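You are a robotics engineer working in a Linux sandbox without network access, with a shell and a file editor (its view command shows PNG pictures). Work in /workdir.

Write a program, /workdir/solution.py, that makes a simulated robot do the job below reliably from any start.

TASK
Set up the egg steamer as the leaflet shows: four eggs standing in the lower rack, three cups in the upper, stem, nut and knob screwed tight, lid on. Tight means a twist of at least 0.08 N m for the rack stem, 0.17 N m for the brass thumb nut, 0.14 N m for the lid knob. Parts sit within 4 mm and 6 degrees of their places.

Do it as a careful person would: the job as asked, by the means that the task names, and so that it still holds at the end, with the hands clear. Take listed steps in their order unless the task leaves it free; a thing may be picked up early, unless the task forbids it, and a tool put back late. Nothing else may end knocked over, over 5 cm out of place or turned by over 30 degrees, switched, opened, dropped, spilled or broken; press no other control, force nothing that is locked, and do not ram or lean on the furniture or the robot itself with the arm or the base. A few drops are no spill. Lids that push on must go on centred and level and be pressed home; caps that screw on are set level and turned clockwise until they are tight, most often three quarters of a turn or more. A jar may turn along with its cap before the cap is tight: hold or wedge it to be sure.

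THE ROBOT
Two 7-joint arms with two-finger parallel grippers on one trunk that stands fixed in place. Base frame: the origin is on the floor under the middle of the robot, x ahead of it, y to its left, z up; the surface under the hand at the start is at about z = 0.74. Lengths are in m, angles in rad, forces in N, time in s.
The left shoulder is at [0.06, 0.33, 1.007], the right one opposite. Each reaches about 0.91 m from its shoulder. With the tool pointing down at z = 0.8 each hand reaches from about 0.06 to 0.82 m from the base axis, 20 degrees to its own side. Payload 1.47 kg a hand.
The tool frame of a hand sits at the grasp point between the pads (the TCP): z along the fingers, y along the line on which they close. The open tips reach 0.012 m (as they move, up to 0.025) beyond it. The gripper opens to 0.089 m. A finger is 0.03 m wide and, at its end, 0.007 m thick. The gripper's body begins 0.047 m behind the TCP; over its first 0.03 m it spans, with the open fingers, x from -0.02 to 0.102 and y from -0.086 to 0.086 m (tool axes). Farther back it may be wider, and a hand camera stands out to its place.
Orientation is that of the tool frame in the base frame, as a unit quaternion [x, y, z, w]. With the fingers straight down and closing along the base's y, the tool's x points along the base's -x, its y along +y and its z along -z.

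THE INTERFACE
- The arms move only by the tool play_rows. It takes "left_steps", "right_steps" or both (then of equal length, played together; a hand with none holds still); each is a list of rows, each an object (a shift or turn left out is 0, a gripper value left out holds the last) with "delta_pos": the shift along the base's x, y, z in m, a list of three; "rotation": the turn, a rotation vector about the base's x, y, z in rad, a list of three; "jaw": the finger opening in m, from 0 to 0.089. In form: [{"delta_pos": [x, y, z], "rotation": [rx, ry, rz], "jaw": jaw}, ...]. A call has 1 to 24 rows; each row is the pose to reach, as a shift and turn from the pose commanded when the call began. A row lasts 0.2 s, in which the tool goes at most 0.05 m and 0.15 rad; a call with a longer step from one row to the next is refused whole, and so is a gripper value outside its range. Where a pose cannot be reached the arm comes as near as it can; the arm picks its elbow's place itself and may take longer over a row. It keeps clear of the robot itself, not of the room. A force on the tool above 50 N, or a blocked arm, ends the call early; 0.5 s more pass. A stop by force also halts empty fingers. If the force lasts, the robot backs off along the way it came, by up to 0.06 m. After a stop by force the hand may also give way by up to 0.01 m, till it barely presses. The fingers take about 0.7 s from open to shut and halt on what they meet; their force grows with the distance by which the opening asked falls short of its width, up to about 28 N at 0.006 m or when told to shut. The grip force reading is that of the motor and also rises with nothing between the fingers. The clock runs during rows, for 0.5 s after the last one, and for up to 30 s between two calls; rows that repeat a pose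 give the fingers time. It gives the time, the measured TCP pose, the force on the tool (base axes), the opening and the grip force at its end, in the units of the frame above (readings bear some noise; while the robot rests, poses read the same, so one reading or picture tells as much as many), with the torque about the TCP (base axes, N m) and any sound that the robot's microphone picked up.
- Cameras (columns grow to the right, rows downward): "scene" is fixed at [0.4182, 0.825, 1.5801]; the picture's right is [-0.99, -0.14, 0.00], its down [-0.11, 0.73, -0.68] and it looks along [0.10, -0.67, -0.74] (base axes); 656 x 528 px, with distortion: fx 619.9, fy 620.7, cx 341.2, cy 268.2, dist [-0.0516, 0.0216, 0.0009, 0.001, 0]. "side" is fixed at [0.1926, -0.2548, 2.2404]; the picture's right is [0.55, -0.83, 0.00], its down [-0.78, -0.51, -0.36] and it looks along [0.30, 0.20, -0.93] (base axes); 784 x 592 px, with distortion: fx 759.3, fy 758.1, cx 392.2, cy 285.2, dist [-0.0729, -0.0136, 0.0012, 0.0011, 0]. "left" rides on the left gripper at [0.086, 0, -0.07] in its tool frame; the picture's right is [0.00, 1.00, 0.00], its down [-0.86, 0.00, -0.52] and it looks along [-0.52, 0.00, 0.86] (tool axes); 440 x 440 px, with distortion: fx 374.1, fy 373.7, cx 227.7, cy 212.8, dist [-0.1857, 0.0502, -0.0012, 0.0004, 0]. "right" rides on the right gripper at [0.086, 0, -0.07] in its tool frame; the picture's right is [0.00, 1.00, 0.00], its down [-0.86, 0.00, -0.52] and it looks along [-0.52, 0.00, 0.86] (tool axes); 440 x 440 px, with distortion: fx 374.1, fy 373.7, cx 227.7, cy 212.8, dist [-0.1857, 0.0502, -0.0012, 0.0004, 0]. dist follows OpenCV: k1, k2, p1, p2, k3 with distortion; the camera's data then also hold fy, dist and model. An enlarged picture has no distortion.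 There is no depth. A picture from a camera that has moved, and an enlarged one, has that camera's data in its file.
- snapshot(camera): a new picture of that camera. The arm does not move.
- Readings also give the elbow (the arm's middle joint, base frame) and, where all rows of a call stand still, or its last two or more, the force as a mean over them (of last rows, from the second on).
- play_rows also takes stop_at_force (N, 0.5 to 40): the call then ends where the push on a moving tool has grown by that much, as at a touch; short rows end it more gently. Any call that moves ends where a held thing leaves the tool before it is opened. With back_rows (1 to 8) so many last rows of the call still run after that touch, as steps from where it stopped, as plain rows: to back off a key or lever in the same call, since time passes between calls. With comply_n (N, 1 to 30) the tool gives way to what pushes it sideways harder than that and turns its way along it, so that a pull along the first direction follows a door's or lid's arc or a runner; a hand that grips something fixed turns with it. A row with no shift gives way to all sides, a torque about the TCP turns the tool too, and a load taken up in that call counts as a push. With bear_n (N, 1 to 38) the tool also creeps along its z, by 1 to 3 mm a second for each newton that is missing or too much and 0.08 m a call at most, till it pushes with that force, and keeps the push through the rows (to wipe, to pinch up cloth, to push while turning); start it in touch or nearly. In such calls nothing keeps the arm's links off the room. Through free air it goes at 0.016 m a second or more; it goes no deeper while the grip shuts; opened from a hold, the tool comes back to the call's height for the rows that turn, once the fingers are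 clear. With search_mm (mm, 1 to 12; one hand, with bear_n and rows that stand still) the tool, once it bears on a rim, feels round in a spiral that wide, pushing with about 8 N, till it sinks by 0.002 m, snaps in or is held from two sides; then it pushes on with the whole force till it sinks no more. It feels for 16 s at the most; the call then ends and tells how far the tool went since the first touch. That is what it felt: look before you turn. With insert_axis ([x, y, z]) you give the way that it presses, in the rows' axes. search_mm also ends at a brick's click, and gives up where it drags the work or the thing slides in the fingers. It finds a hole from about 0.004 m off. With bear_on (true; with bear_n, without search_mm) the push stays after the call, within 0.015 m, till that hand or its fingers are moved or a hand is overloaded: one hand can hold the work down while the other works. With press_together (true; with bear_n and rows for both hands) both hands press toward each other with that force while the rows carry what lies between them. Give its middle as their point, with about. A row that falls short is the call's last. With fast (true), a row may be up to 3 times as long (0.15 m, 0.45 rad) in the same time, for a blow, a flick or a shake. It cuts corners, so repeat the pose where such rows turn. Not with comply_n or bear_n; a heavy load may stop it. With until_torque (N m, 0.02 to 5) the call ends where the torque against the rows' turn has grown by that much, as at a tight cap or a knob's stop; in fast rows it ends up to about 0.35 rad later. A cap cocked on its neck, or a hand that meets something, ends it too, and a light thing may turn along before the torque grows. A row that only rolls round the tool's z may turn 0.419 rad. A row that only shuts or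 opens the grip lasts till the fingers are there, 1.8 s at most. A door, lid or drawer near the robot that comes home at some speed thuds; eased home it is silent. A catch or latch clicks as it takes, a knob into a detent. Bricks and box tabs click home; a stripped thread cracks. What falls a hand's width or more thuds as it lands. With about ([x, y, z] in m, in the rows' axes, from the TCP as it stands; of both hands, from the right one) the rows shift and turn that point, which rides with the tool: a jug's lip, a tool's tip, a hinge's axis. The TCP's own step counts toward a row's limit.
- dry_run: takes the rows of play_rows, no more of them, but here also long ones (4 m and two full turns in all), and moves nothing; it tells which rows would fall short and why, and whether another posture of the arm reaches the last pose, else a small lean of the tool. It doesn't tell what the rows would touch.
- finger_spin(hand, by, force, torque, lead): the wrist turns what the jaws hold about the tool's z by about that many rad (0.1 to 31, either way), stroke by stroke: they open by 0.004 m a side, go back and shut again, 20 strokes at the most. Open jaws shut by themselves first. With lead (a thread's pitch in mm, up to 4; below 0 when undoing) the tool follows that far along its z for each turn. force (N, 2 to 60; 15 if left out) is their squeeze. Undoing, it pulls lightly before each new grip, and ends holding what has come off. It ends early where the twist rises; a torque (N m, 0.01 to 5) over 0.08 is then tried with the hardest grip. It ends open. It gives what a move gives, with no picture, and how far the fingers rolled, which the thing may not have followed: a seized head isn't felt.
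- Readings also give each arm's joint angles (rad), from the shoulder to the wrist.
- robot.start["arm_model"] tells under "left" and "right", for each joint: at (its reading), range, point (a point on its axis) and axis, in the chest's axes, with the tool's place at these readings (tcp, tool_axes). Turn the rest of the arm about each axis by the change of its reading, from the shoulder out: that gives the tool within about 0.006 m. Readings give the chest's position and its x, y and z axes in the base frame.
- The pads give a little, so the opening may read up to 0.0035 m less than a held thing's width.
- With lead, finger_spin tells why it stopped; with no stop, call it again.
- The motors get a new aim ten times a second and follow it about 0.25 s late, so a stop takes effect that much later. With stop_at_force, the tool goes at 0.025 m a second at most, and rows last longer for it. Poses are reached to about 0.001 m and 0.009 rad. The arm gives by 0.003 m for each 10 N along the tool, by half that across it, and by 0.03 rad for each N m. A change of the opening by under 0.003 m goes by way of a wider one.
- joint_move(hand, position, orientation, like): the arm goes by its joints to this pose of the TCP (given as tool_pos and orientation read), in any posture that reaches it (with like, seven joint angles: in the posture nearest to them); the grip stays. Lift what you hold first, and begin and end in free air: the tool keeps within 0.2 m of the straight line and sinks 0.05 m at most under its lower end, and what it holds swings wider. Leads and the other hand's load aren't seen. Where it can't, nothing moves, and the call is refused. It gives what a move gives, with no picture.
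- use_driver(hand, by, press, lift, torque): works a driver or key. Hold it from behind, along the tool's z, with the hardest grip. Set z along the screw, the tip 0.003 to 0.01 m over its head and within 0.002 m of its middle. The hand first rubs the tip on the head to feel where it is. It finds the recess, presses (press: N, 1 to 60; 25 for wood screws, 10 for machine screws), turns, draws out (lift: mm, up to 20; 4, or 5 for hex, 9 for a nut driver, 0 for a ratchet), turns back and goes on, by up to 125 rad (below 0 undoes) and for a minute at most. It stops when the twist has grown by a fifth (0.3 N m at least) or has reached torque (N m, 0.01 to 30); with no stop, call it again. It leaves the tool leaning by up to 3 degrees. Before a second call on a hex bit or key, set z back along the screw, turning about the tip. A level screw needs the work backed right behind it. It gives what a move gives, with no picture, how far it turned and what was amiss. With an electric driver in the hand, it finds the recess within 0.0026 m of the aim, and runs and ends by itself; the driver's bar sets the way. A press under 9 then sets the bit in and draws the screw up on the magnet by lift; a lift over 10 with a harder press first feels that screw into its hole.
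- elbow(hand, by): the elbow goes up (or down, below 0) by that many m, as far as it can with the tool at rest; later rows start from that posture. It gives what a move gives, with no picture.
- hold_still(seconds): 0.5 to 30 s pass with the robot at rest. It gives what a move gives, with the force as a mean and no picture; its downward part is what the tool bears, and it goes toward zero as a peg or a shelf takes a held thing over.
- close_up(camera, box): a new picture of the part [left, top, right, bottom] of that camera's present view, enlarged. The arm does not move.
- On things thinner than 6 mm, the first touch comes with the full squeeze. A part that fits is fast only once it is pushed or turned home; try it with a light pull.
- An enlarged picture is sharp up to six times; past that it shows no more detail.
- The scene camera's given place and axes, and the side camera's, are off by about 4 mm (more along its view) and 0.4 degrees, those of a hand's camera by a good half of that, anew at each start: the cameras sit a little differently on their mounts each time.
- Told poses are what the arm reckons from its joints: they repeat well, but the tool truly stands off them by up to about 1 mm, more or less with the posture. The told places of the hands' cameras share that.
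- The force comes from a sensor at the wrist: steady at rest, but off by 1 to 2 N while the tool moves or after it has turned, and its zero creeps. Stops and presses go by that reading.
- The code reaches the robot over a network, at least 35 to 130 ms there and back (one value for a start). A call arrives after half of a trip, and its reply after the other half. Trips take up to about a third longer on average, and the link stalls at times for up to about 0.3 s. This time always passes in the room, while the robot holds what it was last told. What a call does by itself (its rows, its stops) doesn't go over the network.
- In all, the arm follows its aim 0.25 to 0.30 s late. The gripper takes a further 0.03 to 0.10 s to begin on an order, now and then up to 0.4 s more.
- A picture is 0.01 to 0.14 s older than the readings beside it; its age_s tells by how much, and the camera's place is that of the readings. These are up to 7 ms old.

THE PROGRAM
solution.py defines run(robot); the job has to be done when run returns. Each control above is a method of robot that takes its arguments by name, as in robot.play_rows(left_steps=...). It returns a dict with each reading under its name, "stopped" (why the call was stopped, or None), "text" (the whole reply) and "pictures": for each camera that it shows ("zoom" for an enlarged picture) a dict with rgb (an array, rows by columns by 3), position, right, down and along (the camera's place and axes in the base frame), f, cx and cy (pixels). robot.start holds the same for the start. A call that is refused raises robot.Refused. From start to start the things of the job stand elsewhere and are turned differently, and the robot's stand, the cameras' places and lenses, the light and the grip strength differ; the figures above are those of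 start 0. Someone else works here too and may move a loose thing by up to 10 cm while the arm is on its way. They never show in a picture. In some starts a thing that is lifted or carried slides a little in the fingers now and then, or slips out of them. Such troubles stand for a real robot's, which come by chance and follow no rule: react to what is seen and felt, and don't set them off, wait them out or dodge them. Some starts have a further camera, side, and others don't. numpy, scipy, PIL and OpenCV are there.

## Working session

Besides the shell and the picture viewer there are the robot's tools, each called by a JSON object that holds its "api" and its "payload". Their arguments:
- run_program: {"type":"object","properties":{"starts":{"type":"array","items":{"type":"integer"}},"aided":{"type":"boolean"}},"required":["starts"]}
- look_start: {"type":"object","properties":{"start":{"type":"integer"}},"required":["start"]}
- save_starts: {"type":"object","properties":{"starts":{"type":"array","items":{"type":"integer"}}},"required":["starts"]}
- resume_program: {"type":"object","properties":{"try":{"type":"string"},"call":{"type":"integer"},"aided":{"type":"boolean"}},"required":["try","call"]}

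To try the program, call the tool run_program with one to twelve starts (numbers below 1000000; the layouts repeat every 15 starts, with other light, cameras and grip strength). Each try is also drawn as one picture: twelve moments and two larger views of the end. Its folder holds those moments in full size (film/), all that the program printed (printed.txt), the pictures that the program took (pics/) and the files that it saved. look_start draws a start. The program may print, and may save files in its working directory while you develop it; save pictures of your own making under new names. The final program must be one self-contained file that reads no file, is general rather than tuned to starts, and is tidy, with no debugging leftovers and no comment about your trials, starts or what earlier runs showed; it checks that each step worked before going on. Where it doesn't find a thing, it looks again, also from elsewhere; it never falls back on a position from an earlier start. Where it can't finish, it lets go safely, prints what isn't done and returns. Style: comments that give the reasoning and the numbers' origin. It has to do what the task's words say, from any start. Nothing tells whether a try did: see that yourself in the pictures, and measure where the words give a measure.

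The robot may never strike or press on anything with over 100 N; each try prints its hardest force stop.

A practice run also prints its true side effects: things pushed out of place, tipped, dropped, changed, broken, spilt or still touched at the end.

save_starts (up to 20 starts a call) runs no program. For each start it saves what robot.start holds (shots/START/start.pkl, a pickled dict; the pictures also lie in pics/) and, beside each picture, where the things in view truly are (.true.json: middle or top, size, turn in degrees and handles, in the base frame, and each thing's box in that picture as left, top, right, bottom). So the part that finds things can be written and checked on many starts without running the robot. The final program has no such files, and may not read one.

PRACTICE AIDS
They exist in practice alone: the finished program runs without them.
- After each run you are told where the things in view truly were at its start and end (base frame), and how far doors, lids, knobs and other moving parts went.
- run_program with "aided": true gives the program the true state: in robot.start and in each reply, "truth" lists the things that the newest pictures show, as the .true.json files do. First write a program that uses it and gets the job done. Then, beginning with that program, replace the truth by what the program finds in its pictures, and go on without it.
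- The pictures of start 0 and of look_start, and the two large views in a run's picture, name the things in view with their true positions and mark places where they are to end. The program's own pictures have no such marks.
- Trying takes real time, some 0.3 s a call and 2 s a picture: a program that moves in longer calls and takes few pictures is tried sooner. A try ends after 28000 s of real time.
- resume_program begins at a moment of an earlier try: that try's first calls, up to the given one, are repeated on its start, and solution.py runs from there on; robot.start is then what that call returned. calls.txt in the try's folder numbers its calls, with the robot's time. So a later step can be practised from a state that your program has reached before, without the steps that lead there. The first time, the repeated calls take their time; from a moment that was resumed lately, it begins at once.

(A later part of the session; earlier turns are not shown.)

View /tmp/a.png

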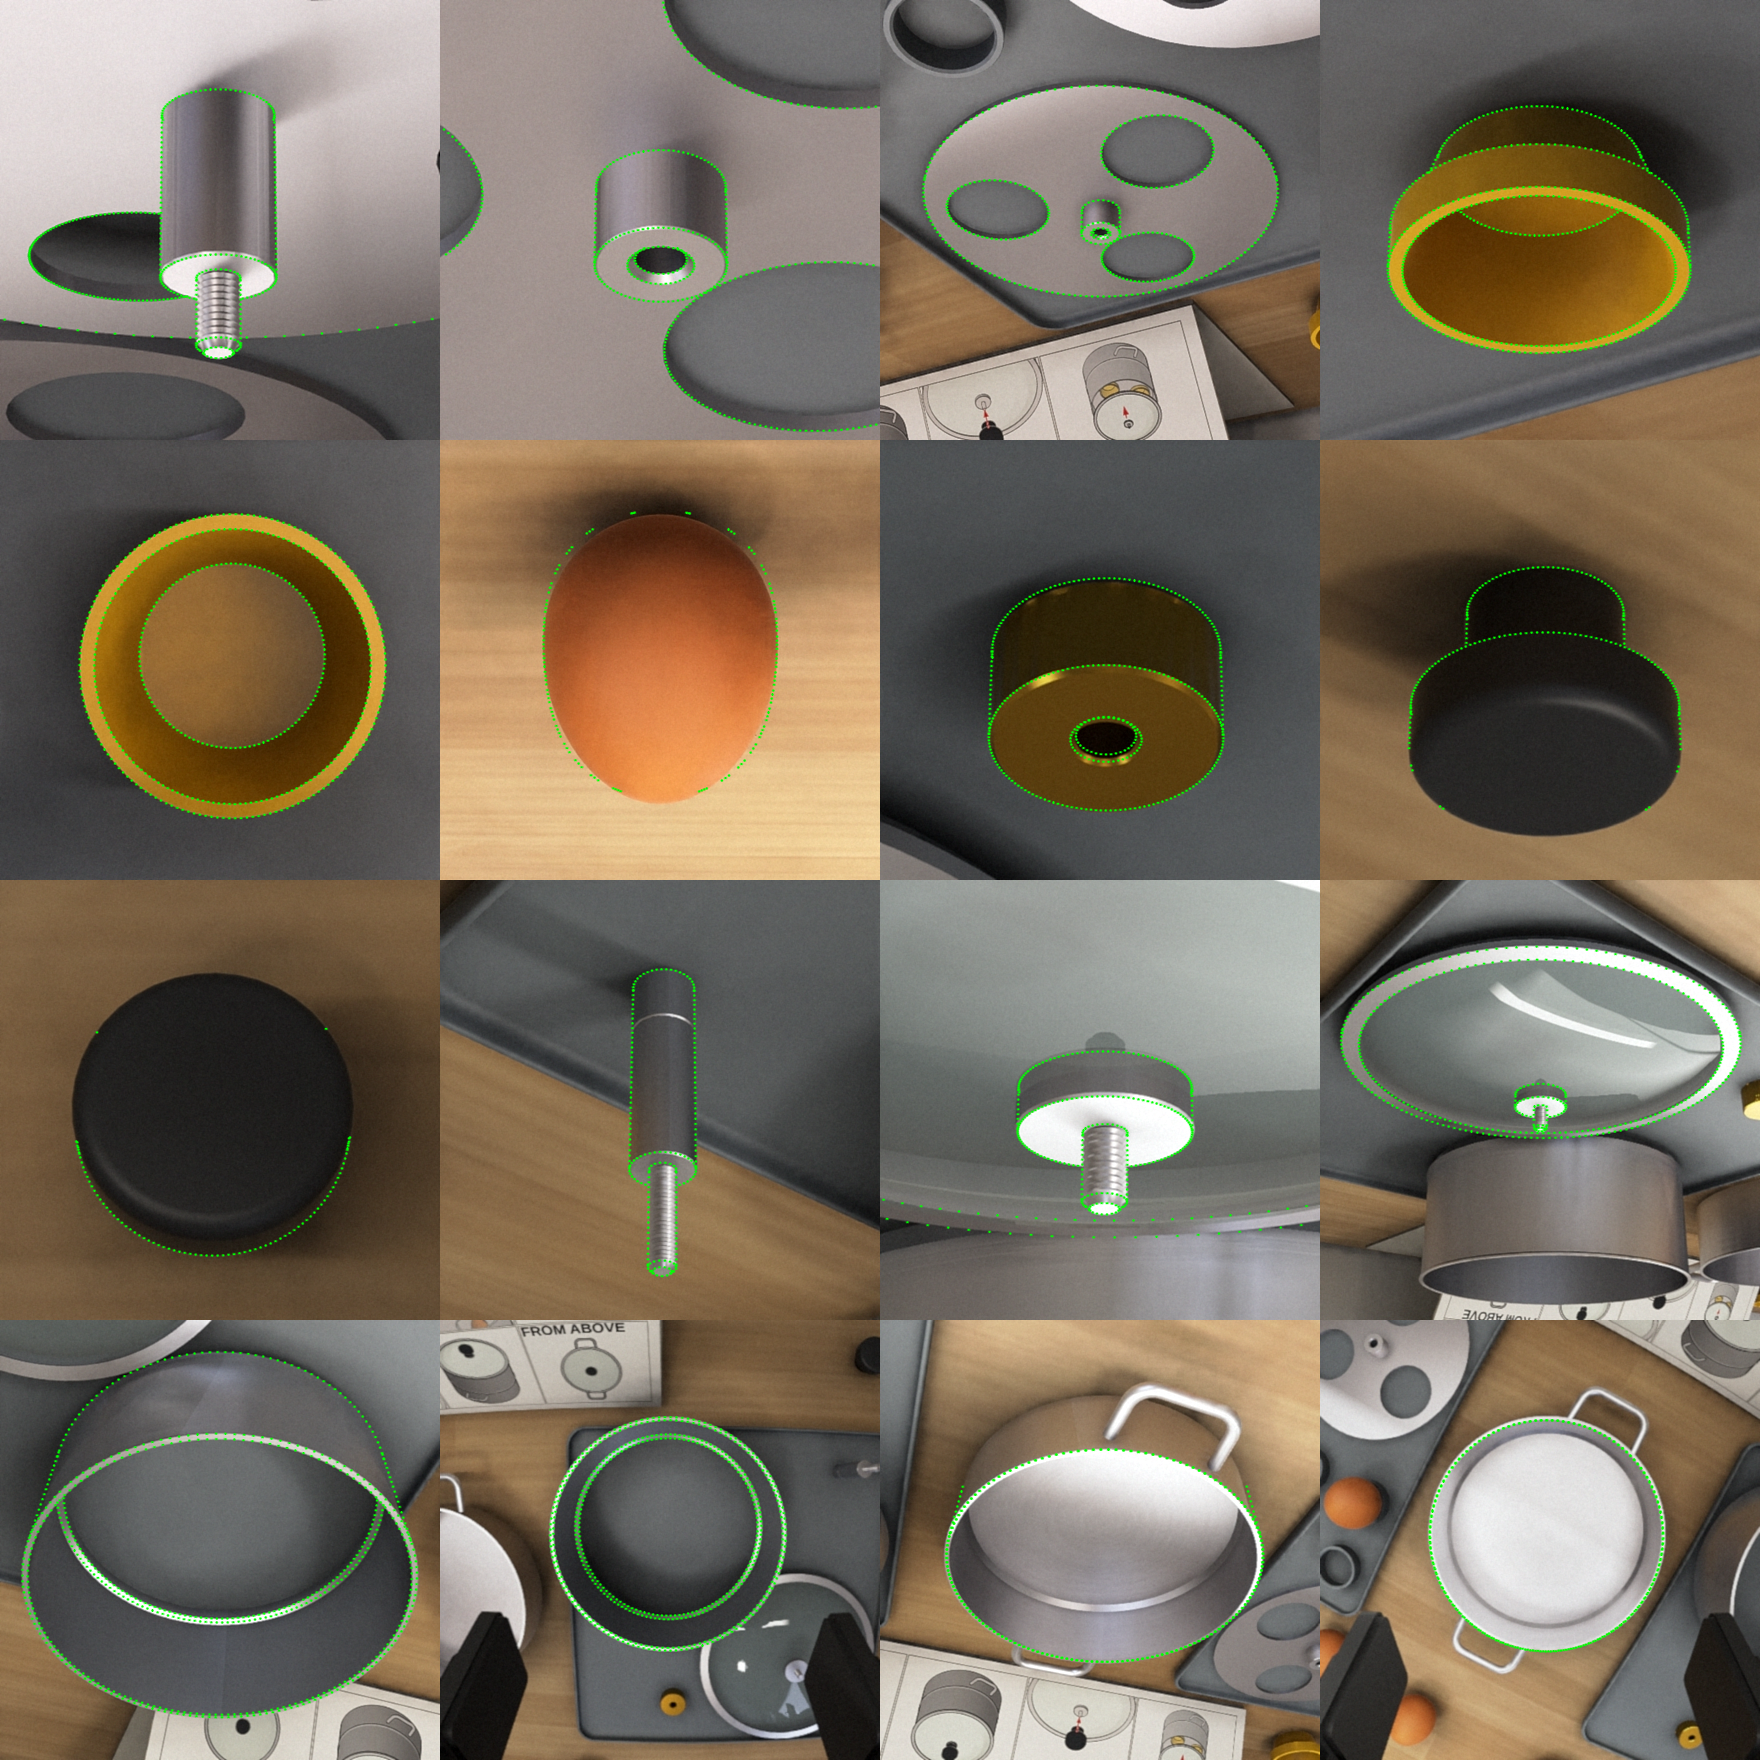

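```bash
cd /workdir && ls -la . dev dev/src runs && nproc && free -g
```

```text
.:
total 40
drwxr-xr-x  7 agent agent 4096 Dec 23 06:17 .
drwxr-xr-x 22 root  root  4096 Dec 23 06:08 ..
drwxr-xr-x  3 agent agent 4096 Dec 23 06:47 dev
drwxr-xr-x  2 agent agent 4096 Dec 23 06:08 pics
drwxr-xr-x  9 agent agent 4096 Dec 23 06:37 runs
drwxr-xr-x 17 agent agent 4096 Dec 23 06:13 shots
-rw-r--r--  1 agent agent 6972 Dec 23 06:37 solution.py
drwxr-xr-x  3 agent agent 4096 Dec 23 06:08 start0

dev:
total 64
drwxr-xr-x 3 agent agent 4096 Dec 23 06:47 .
drwxr-xr-x 7 agent agent 4096 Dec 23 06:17 ..
-rw-r--r-- 1 agent agent 4707 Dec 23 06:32 base0.py
-rw-r--r-- 1 agent agent 2582 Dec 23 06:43 cal0.py
-rw-r--r-- 1 agent agent 1162 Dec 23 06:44 cal1.py
-rw-r--r-- 1 agent agent 1066 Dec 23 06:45 cal2.py
-rw-r--r-- 1 agent agent 1859 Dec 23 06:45 cal3.py
-rw-r--r-- 1 agent agent 2576 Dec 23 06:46 cal4.py
-rw-r--r-- 1 agent agent 5117 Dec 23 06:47 cal5.py
-rw-r--r-- 1 agent agent  591 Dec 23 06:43 dv.py
-rw-r--r-- 1 agent agent 5701 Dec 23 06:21 measure.py
-rw-r--r-- 1 agent agent  807 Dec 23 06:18 mont.py
drwxr-xr-x 2 agent agent 4096 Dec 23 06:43 src

dev/src:
total 32
drwxr-xr-x 2 agent agent 4096 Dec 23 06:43 .
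drwxr-xr-x 3 agent agent 4096 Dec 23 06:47 ..
-rw-r--r-- 1 agent agent 2264 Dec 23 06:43 00_head.py
-rw-r--r-- 1 agent agent 6684 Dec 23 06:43 10_shapes.py
-rw-r--r-- 1 agent agent 8532 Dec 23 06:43 20_vision.py

runs:
total 36
drwxr-xr-x 9 agent agent 4096 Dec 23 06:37 .
drwxr-xr-x 7 agent agent 4096 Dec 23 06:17 ..
drwxr-xr-x 4 agent agent 4096 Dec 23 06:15 002_start0
drwxr-xr-x 4 agent agent 4096 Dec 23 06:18 003_start0
drwxr-xr-x 4 agent agent 4096 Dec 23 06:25 004_start0
drwxr-xr-x 4 agent agent 4096 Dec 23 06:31 005_start0
drwxr-xr-x 4 agent agent 4096 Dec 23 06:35 006_start0
drwxr-xr-x 4 agent agent 4096 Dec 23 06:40 007_start0
drwxr-xr-x 4 agent agent 4096 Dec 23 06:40 007_start15
2
               total        used        free      shared  buff/cache   available
Mem:               3           0           3           0           0           3
Swap:              0           0           0
```

```bash
cd /workdir && cat dev/src/00_head.py dev/src/10_shapes.py dev/src/20_vision.py
```

```text
import itertools

import cv2
import numpy as np
from scipy.spatial.transform import Rotation

MM = 1e-3
DEG = np.pi / 180
UP = np.array([0.0, 0.0, 1.0])


def unit(v):
    return v / np.maximum(np.linalg.norm(v, axis=-1, keepdims=True), 1e-12)


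def turn(rotation_vector):
    return Rotation.from_rotvec(rotation_vector).as_matrix()


def turn_of(matrix):
    return Rotation.from_matrix(matrix).as_rotvec()


def wrap(angle, period=2 * np.pi):
    return (angle + period / 2) % period - period / 2


def level(heading):
    """The level unit vector with this heading."""
    return np.stack([np.cos(heading), np.sin(heading), 0 * heading], -1)


def heading_of(v):
    return np.arctan2(v[1], v[0])


def angle_between(a, b):
    return np.arctan2(np.linalg.norm(np.cross(a, b)), np.dot(a, b))


def swing(a, b):
    """The shortest turn that takes direction a to direction b."""
    axis = np.cross(a, b)
    if np.linalg.norm(axis) < 1e-9:
        axis = np.cross(a, [0.6, 0.8, 0.1])
    return turn(unit(axis) * angle_between(a, b))


class Pose:
    """A place p and an orientation R (its axes are the columns)."""

    def __init__(self, p, R=None):
        self.p = np.array(p, float)
        self.R = np.eye(3) if R is None else np.array(R, float)

    def __matmul__(self, other):
        return Pose(self.p + self.R @ other.p, self.R @ other.R)

    def inverse(self):
        return Pose(-self.R.T @ self.p, self.R.T)

    def out(self, points):
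        return np.asarray(points) @ self.R.T + self.p

    def into(self, points):
        return (np.asarray(points) - self.p) @ self.R

    def shifted(self, by):
        return Pose(self.p + by, self.R)

    def turned(self, R, about=None):
        about = self.p if about is None else about
        return Pose(about + R @ (self.p - about), R @ self.R)

    def toward(self, other, share):
        return Pose(self.p + share * (other.p - self.p), turn(share * turn_of(other.R @ self.R.T)) @ self.R)

    @property
    def axis(self):
        return self.R[:, 2]

    @property
    def tilt(self):
        return angle_between(self.axis, UP)

    @property
    def yaw(self):
        return heading_of((swing(self.axis, UP) @ self.R)[:, 0])


def upright(p, yaw=0.0):
    return Pose(p, turn(UP * yaw))


# ---------------------------------------------------------------------------------------------------------------
# The parts. All are turned shapes, so one outline (radius, height above the foot) gives a part's edges in a picture,
# what it hides, and how far a finger is from it. The figures, in mm, are measured in close views from several sides.
# ---------------------------------------------------------------------------------------------------------------

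class Shape:
    def __init__(self, name, outline, holes=None, wires=(), folds=1, skip=(), mirror=False):
        """outline runs out along the foot, up the outside and back in. holes is (count, pitch radius, radius, height,
        heading of the first). wires are further straight edges. The shape repeats `folds` times in a turn. skip lists
        corners of the outline that show no edge. mirror: it is the same upside down."""
        self.name, self.folds, self.mirror = name, folds, mirror
        self.outline = np.array(outline, float) * MM
        self.holes, self.wires = holes, np.array(wires, float).reshape(-1, 2, 3) * MM
        self.radius, self.height = self.outline.max(0)
        self.size = max(2 * self.radius, self.height)
        self.start = self.outline
        self.step = np.roll(self.outline, -1, 0) - self.outline
        self.normal = unit(self.step[:, ::-1] * [1, -1])
        self.real = (self.start[:, 0] + (self.start + self.step)[:, 0]) > 0
        before = np.roll(self.normal, 1, 0)
        sharp = ((before * self.normal).sum(1) < np.cos(32 * DEG)) & (self.outline[:, 0] > 0)
        self.corners = [k for k in np.flatnonzero(sharp) if k not in skip]
        self.corner_normal = unit(before + self.normal)

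    def hole_centres(self):
        count, pitch, _, height, first = self.holes
        return level(first * DEG + np.arange(count) * 2 * np.pi / count) * pitch * MM + UP * height * MM

    def edges(self, eye, spacing, plain=False):
        """Points on the edges seen from `eye`, and the edges' directions there, all in the part's own frame. plain
        leaves out what depends on how the part is turned about its axis."""
        points, along, outward = [], [], []
        facing = heading_of(eye)

        def circle(centre, radius, normal):
            count = int(np.clip(2 * np.pi * radius / spacing, 8, 160))
            out = level(facing + (np.arange(count) + 0.5) * 2 * np.pi / count)
            points.append(centre + radius * out)
            along.append(np.cross(UP, out))
            outward.append(normal[0] * out + normal[1] * UP)

        for k in self.corners:
            circle(UP * self.outline[k, 1], self.outline[k, 0], self.corner_normal[k])
        # A side shows as an outline where its normal stands square to the line of sight.
        distance = max(np.hypot(eye[0], eye[1]), 1e-6)
        for start, step, (nr, nz) in zip(self.start, self.step, self.normal):
            if nr < 0.05:
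                continue
            cosine = (start[0] - nz * (eye[2] - start[1]) / nr) / distance
            if abs(cosine) >= 1:
                continue
            sight = unit(eye - UP * start[1])
            count = int(np.ceil(np.linalg.norm(step) * np.hypot(sight[0], sight[1]) / spacing))
            r, z = (start + step * (np.arange(count)[:, None] + 0.5) / count).T
            for side in (-1, 1):
                out = level(facing + side * np.arccos(cosine))
                points.append(r[:, None] * out + z[:, None] * UP)
                along.append(np.tile(np.cross(nr * out + nz * UP, eye - points[-1][0]), (count, 1)))
                outward.append(np.tile(nr * out + nz * UP, (count, 1)))
        if not plain:
            for centre in self.hole_centres() if self.holes else ():
                circle(centre, self.holes[2] * MM, (0, 1))
            for a, b in self.wires:
                count = int(np.ceil(np.linalg.norm(b - a) / spacing))
                points.append(a + (b - a) * (np.arange(count)[:, None] + 0.5) / count)
                along.append(np.tile(b - a, (count, 1)))
                outward.append(np.tile(UP, (count, 1)))
        points, along, outward = (np.vstack(a) for a in (points, along, outward))
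        seen = ~self.hides(points + 0.2 * MM * outward, eye)
        return points[seen], unit(along[seen])

    def hides(self, points, eye):
        """Whether the line from each point to the eye cuts one of the cones or flats that the outline sweeps."""
        d = eye - points
        a = (d[:, :2] ** 2).sum(1)[:, None]
        b = (points[:, :2] * d[:, :2]).sum(1)[:, None]
        c = (points[:, :2] ** 2).sum(1)[:, None]
        (r0, z0), (dr, dz) = self.start[self.real].T, self.step[self.real].T
        dz = np.where(np.abs(dz) < 1e-6, 1e-6, dz)
        # Along the ray, the share s of the outline's piece is linear in t, and so is the radius there.
        s0, s1 = (points[:, 2:] - z0) / dz, d[:, 2:] / dz
        e, f = r0 + dr * s0, dr * s1
        qa, qb, qc = a - f * f, b - e * f, c - e * e
        square = qb * qb - qa * qc
        hit = np.zeros(square.shape, bool)
        for sign in (-1, 1):
            t = (-qb + sign * np.sqrt(np.maximum(square, 0))) / np.where(np.abs(qa) < 1e-15, 1e-15, qa)
            s = s0 + s1 * t
            hit |= (square > 0) & (t > 0) & (t < 1) & (s >= 0) & (s <= 1)
        return hit.any(1)

    def distance(self, points):
        """Distance of points (own frame) from the part, below zero inside it."""
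        q = np.stack([np.hypot(points[:, 0], points[:, 1]), points[:, 2]], 1)[:, None] - self.start
        share = np.clip((q * self.step).sum(2) / np.maximum((self.step ** 2).sum(1), 1e-12), 0, 1)
        away = np.linalg.norm(q - share[..., None] * self.step, axis=2)[:, self.real].min(1)
        crosses = (q[..., 1] < 0) != (q[..., 1] < self.step[:, 1])
        beyond = q[..., 0] < q[..., 1] * self.step[:, 0] / np.where(self.step[:, 1] == 0, 1, self.step[:, 1])
        return np.where((crosses & beyond).sum(1) % 2 == 1, -away, away)

    def skin(self, spacing):
        """Points spread over the surface (own frame)."""
        points = []
        for start, step in zip(self.start[self.real], self.step[self.real]):
            count = int(np.ceil(np.linalg.norm(step) / spacing))
            for r, z in start + step * np.arange(count)[:, None] / count:
                around = max(1, int(np.ceil(2 * np.pi * r / spacing)))
                points.append(r * level(np.arange(around) * 2 * np.pi / around) + z * UP)
        return np.vstack(points)

    def lowest(self, pose):
        """The height of the part's lowest point."""
        return pose.p[2] + (self.outline @ [-np.sin(pose.tilt), np.cos(pose.tilt)]).min()


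# ---------------------------------------------------------------------------------------------------------------
# Pictures, and fitting shapes to their edges.
# ---------------------------------------------------------------------------------------------------------------

class View:
    """A picture with its camera. The camera's frame has x to the right, y down and z along the view."""

    def __init__(self, picture, mount=None):
        self.rgb = picture["rgb"]
        axes = np.stack([picture["right"], picture["down"], picture["along"]], 1)
        self.told = Pose(picture["position"], Rotation.from_matrix(axes).as_matrix())
        self.camera = self.told @ mount if mount else self.told
        self.focal = np.array([picture["f"], picture.get("fy", picture["f"])], float)
        self.centre = np.array([picture["cx"], picture["cy"]], float)
        self.dist = np.array(picture.get("dist", np.zeros(5)), float)
        self.size = np.array(self.rgb.shape[1::-1])
        self.blocked = np.zeros(self.rgb.shape[:2], np.uint8)
        self.smooth = cv2.GaussianBlur(self.rgb.astype(np.float32), (0, 0), 0.8)
        self._directions = {}

    def project(self, points, camera=None):
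        q = (camera or self.camera).into(points)
        depth = np.maximum(q[..., 2], 1e-3)
        x, y = q[..., 0] / depth, q[..., 1] / depth
        if self.dist.any():
            k1, k2, p1, p2, k3 = self.dist
            r2 = np.minimum(x * x + y * y, 1.2)  # the lens model folds back far outside the picture
            gain = 1 + r2 * (k1 + r2 * (k2 + r2 * k3))
            x, y = (x * gain + 2 * p1 * x * y + p2 * (r2 + 2 * x * x),
                    y * gain + 2 * p2 * x * y + p1 * (r2 + 2 * y * y))
        return np.stack([x, y], -1) * self.focal + self.centre

    def rays(self, pixels):
        matrix = np.array([[self.focal[0], 0, self.centre[0]], [0, self.focal[1], self.centre[1]], [0, 0, 1]])
        flat = cv2.undistortPoints(np.array(pixels, float).reshape(-1, 1, 2), matrix, self.dist)[:, 0]
        return unit(np.c_[flat, np.ones(len(flat))]) @ self.camera.R.T

    def on_plane(self, pixels, z):
        rays = self.rays(pixels)
        return self.camera.p + rays * ((z - self.camera.p[2]) / np.minimum(rays[:, 2], -1e-3))[:, None]

    def pixel_size(self, point):
        return max(self.camera.into(point)[2], 0.02) / self.focal[0]

    def shows(self, pixels, margin=2):
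        inside = ((pixels >= margin) & (pixels <= self.size - 1 - margin)).all(-1)
        index = np.clip(pixels, 0, self.size - 1).round().astype(int)
        return inside & (self.blocked[index[..., 1], index[..., 0]] == 0)

    def block(self, corners):
        """Leaves out the part of the picture that a convex body (a finger) covers."""
        corners = corners[self.camera.into(corners)[:, 2] > 0.01]
        if len(corners) > 2:
            hull = cv2.convexHull(np.clip(self.project(corners), -9000, 9000).round().astype(np.int32))
            cv2.fillConvexPoly(self.blocked, hull, 1)

    def sample(self, image, pixels):
        flat = pixels.reshape(-1, pixels.shape[-2], 2).astype(np.float32)
        values = cv2.remap(image, flat, None, cv2.INTER_LINEAR, borderMode=cv2.BORDER_REPLICATE)
        return values.reshape(pixels.shape[:-1] + image.shape[2:])

    def directions(self, blur):
        """Edge strength times (cos, sin) of twice the edge's angle: light-on-dark and dark-on-light count alike, as
        steel mirrors its surroundings, and clutter averages to nothing."""
        if blur not in self._directions:
            gx, gy = (cv2.Scharr(self.smooth, -1, *d, scale=1 / 32) for d in ((1, 0), (0, 1)))
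            xx, yy, xy = (gx * gx).mean(2), (gy * gy).mean(2), (gx * gy).mean(2)
            floor = (FAINT + FAINT_SHARE * self.smooth.mean(2)) ** 2
            field = np.dstack([xx - yy, 2 * xy]) / (xx + yy + floor)[..., None]
            field[self.blocked > 0] = 0
            self._directions[blur] = cv2.GaussianBlur(field, (0, 0), blur) if blur else field
        return self._directions[blur]

    def outline(self, shape, pose, spacing=4.0, plain=False, others=()):
        """The part's edges in this picture: points (own frame), their pixels, and the edges' normals there."""
        step = spacing * self.pixel_size(pose.out(UP * shape.height / 2))
        own, along = shape.edges(pose.into(self.camera.p), step, plain)
        points = pose.out(own)
        pixels = self.project(points)
        tangent = unit(self.project(points + 1e-4 * along @ pose.R.T) - pixels)
        seen = self.shows(pixels)
        for other in others:
            seen &= ~other.shape.hides(other.pose.into(points), other.pose.into(self.camera.p))
        return own[seen], pixels[seen], tangent[seen][:, ::-1] * [1, -1], seen.mean()


# An edge counts half where the picture changes by this many levels a pixel, plus this share of its brightness:
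# about three times the grain.
FAINT, FAINT_SHARE = 1.5, 0.015


class Edges:
    """The picture's edge peaks along the normals of one part's outline, in one view."""

    def __init__(self, view, shape, pose, reach, plain=False, others=()):
        self.view = view
        self.own, self.pixels, self.normals, self.seen = view.outline(shape, pose, 4.0, plain, others)
        self.count = len(self.own)
        if not self.count:
            return
        steps = np.arange(-np.ceil(reach) - 2, np.ceil(reach) + 2.1, 0.5)
        line = self.pixels[:, None] + steps[:, None] * self.normals[:, None]
        along = self.normals[:, None, ::-1] * [1, -1]
        left, middle, right = (view.sample(view.smooth, line + k * along) for k in (-1, 0, 1))
        colour = (left + middle + right) / 3
        across = np.sqrt(((colour[:, 2:] - colour[:, :-2]) ** 2).mean(2))
        sideways = np.sqrt(((right - left)[:, 1:-1] ** 2).mean(2)) / 2
        floor = FAINT + FAINT_SHARE * colour[:, 1:-1].mean(2)
        a, b, c = across[:, :-2], across[:, 1:-1], across[:, 2:]
        strength = (across ** 2 / (across ** 2 + floor ** 2 + 6 * sideways ** 2))[:, 1:-1]
        self.strength = np.where((b > a) & (b >= c) & view.shows(line[:, 2:-2], 1), strength, 0)
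        self.offsets = steps[2:-2] + 0.25 * np.clip((a - c) / np.minimum(a - 2 * b + c, -1e-6), -1, 1)

    def moved(self, pose, camera=None):
        """How far each point lies along its normal when the part or the camera has this pose."""
        return ((self.view.project(pose.out(self.own), camera) - self.pixels) * self.normals).sum(1)

    def pull(self, moved, width):
        """For each point: the way to the peaks within about `width` pixels, and how much that counts."""
        gap = self.offsets - moved[:, None]
        weight = self.strength ** 2 * np.exp(-0.5 * (gap / width) ** 2)
        total = weight.sum(1)
        return (weight * gap).sum(1) / np.maximum(total, 1e-9), total / (total + 0.15)

    def support(self, moved, width=1.0):
        """For each point: how strong an edge lies on it, from 0 to 1."""
        return (self.strength * np.exp(-0.5 * ((self.offsets - moved[..., None]) / width) ** 2)).max(-1)


def nudge(pose, step, pivot):
    return pose.turned(turn(step[3:]), pose.out(pivot)).shifted(step[:3])


def settle(residuals, state, apply, priors, widths):
    """Gauss-Newton on the pulls of the edges, which reach less and less far. residuals(state) lists (Edges, offsets);
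    priors are the sizes that the steps are expected to have (zero holds one fixed). Gives the state, the sum of the
    steps and their covariance."""
    free = np.flatnonzero(priors)
    total = np.zeros(len(priors))
    for width in widths:
        now = residuals(state)
        pulls = [edges.pull(moved, width) for edges, moved in now]
        gap, weight = (np.concatenate(a) for a in zip(*pulls))
        base = np.concatenate([moved for _, moved in now])
        slopes = np.stack([np.concatenate([moved for _, moved in residuals(apply(state, 1e-5 * np.eye(len(priors))[k]))])
                           - base for k in free], 1) / 1e-5
        weighted = slopes * (weight / (2 * width ** 2))[:, None]  # halved: neighbouring points share their errors
        matrix = weighted.T @ slopes + np.diag(priors[free] ** -2.0)
        step = np.zeros(len(priors))
        step[free] = np.linalg.solve(matrix, weighted.T @ gap - total[free] / priors[free] ** 2)
        state, total = apply(state, step), total + step
    covariance = np.zeros((len(priors), len(priors)))
    covariance[np.ix_(free, free)] = np.linalg.inv(matrix)
    return state, total, covariance
```

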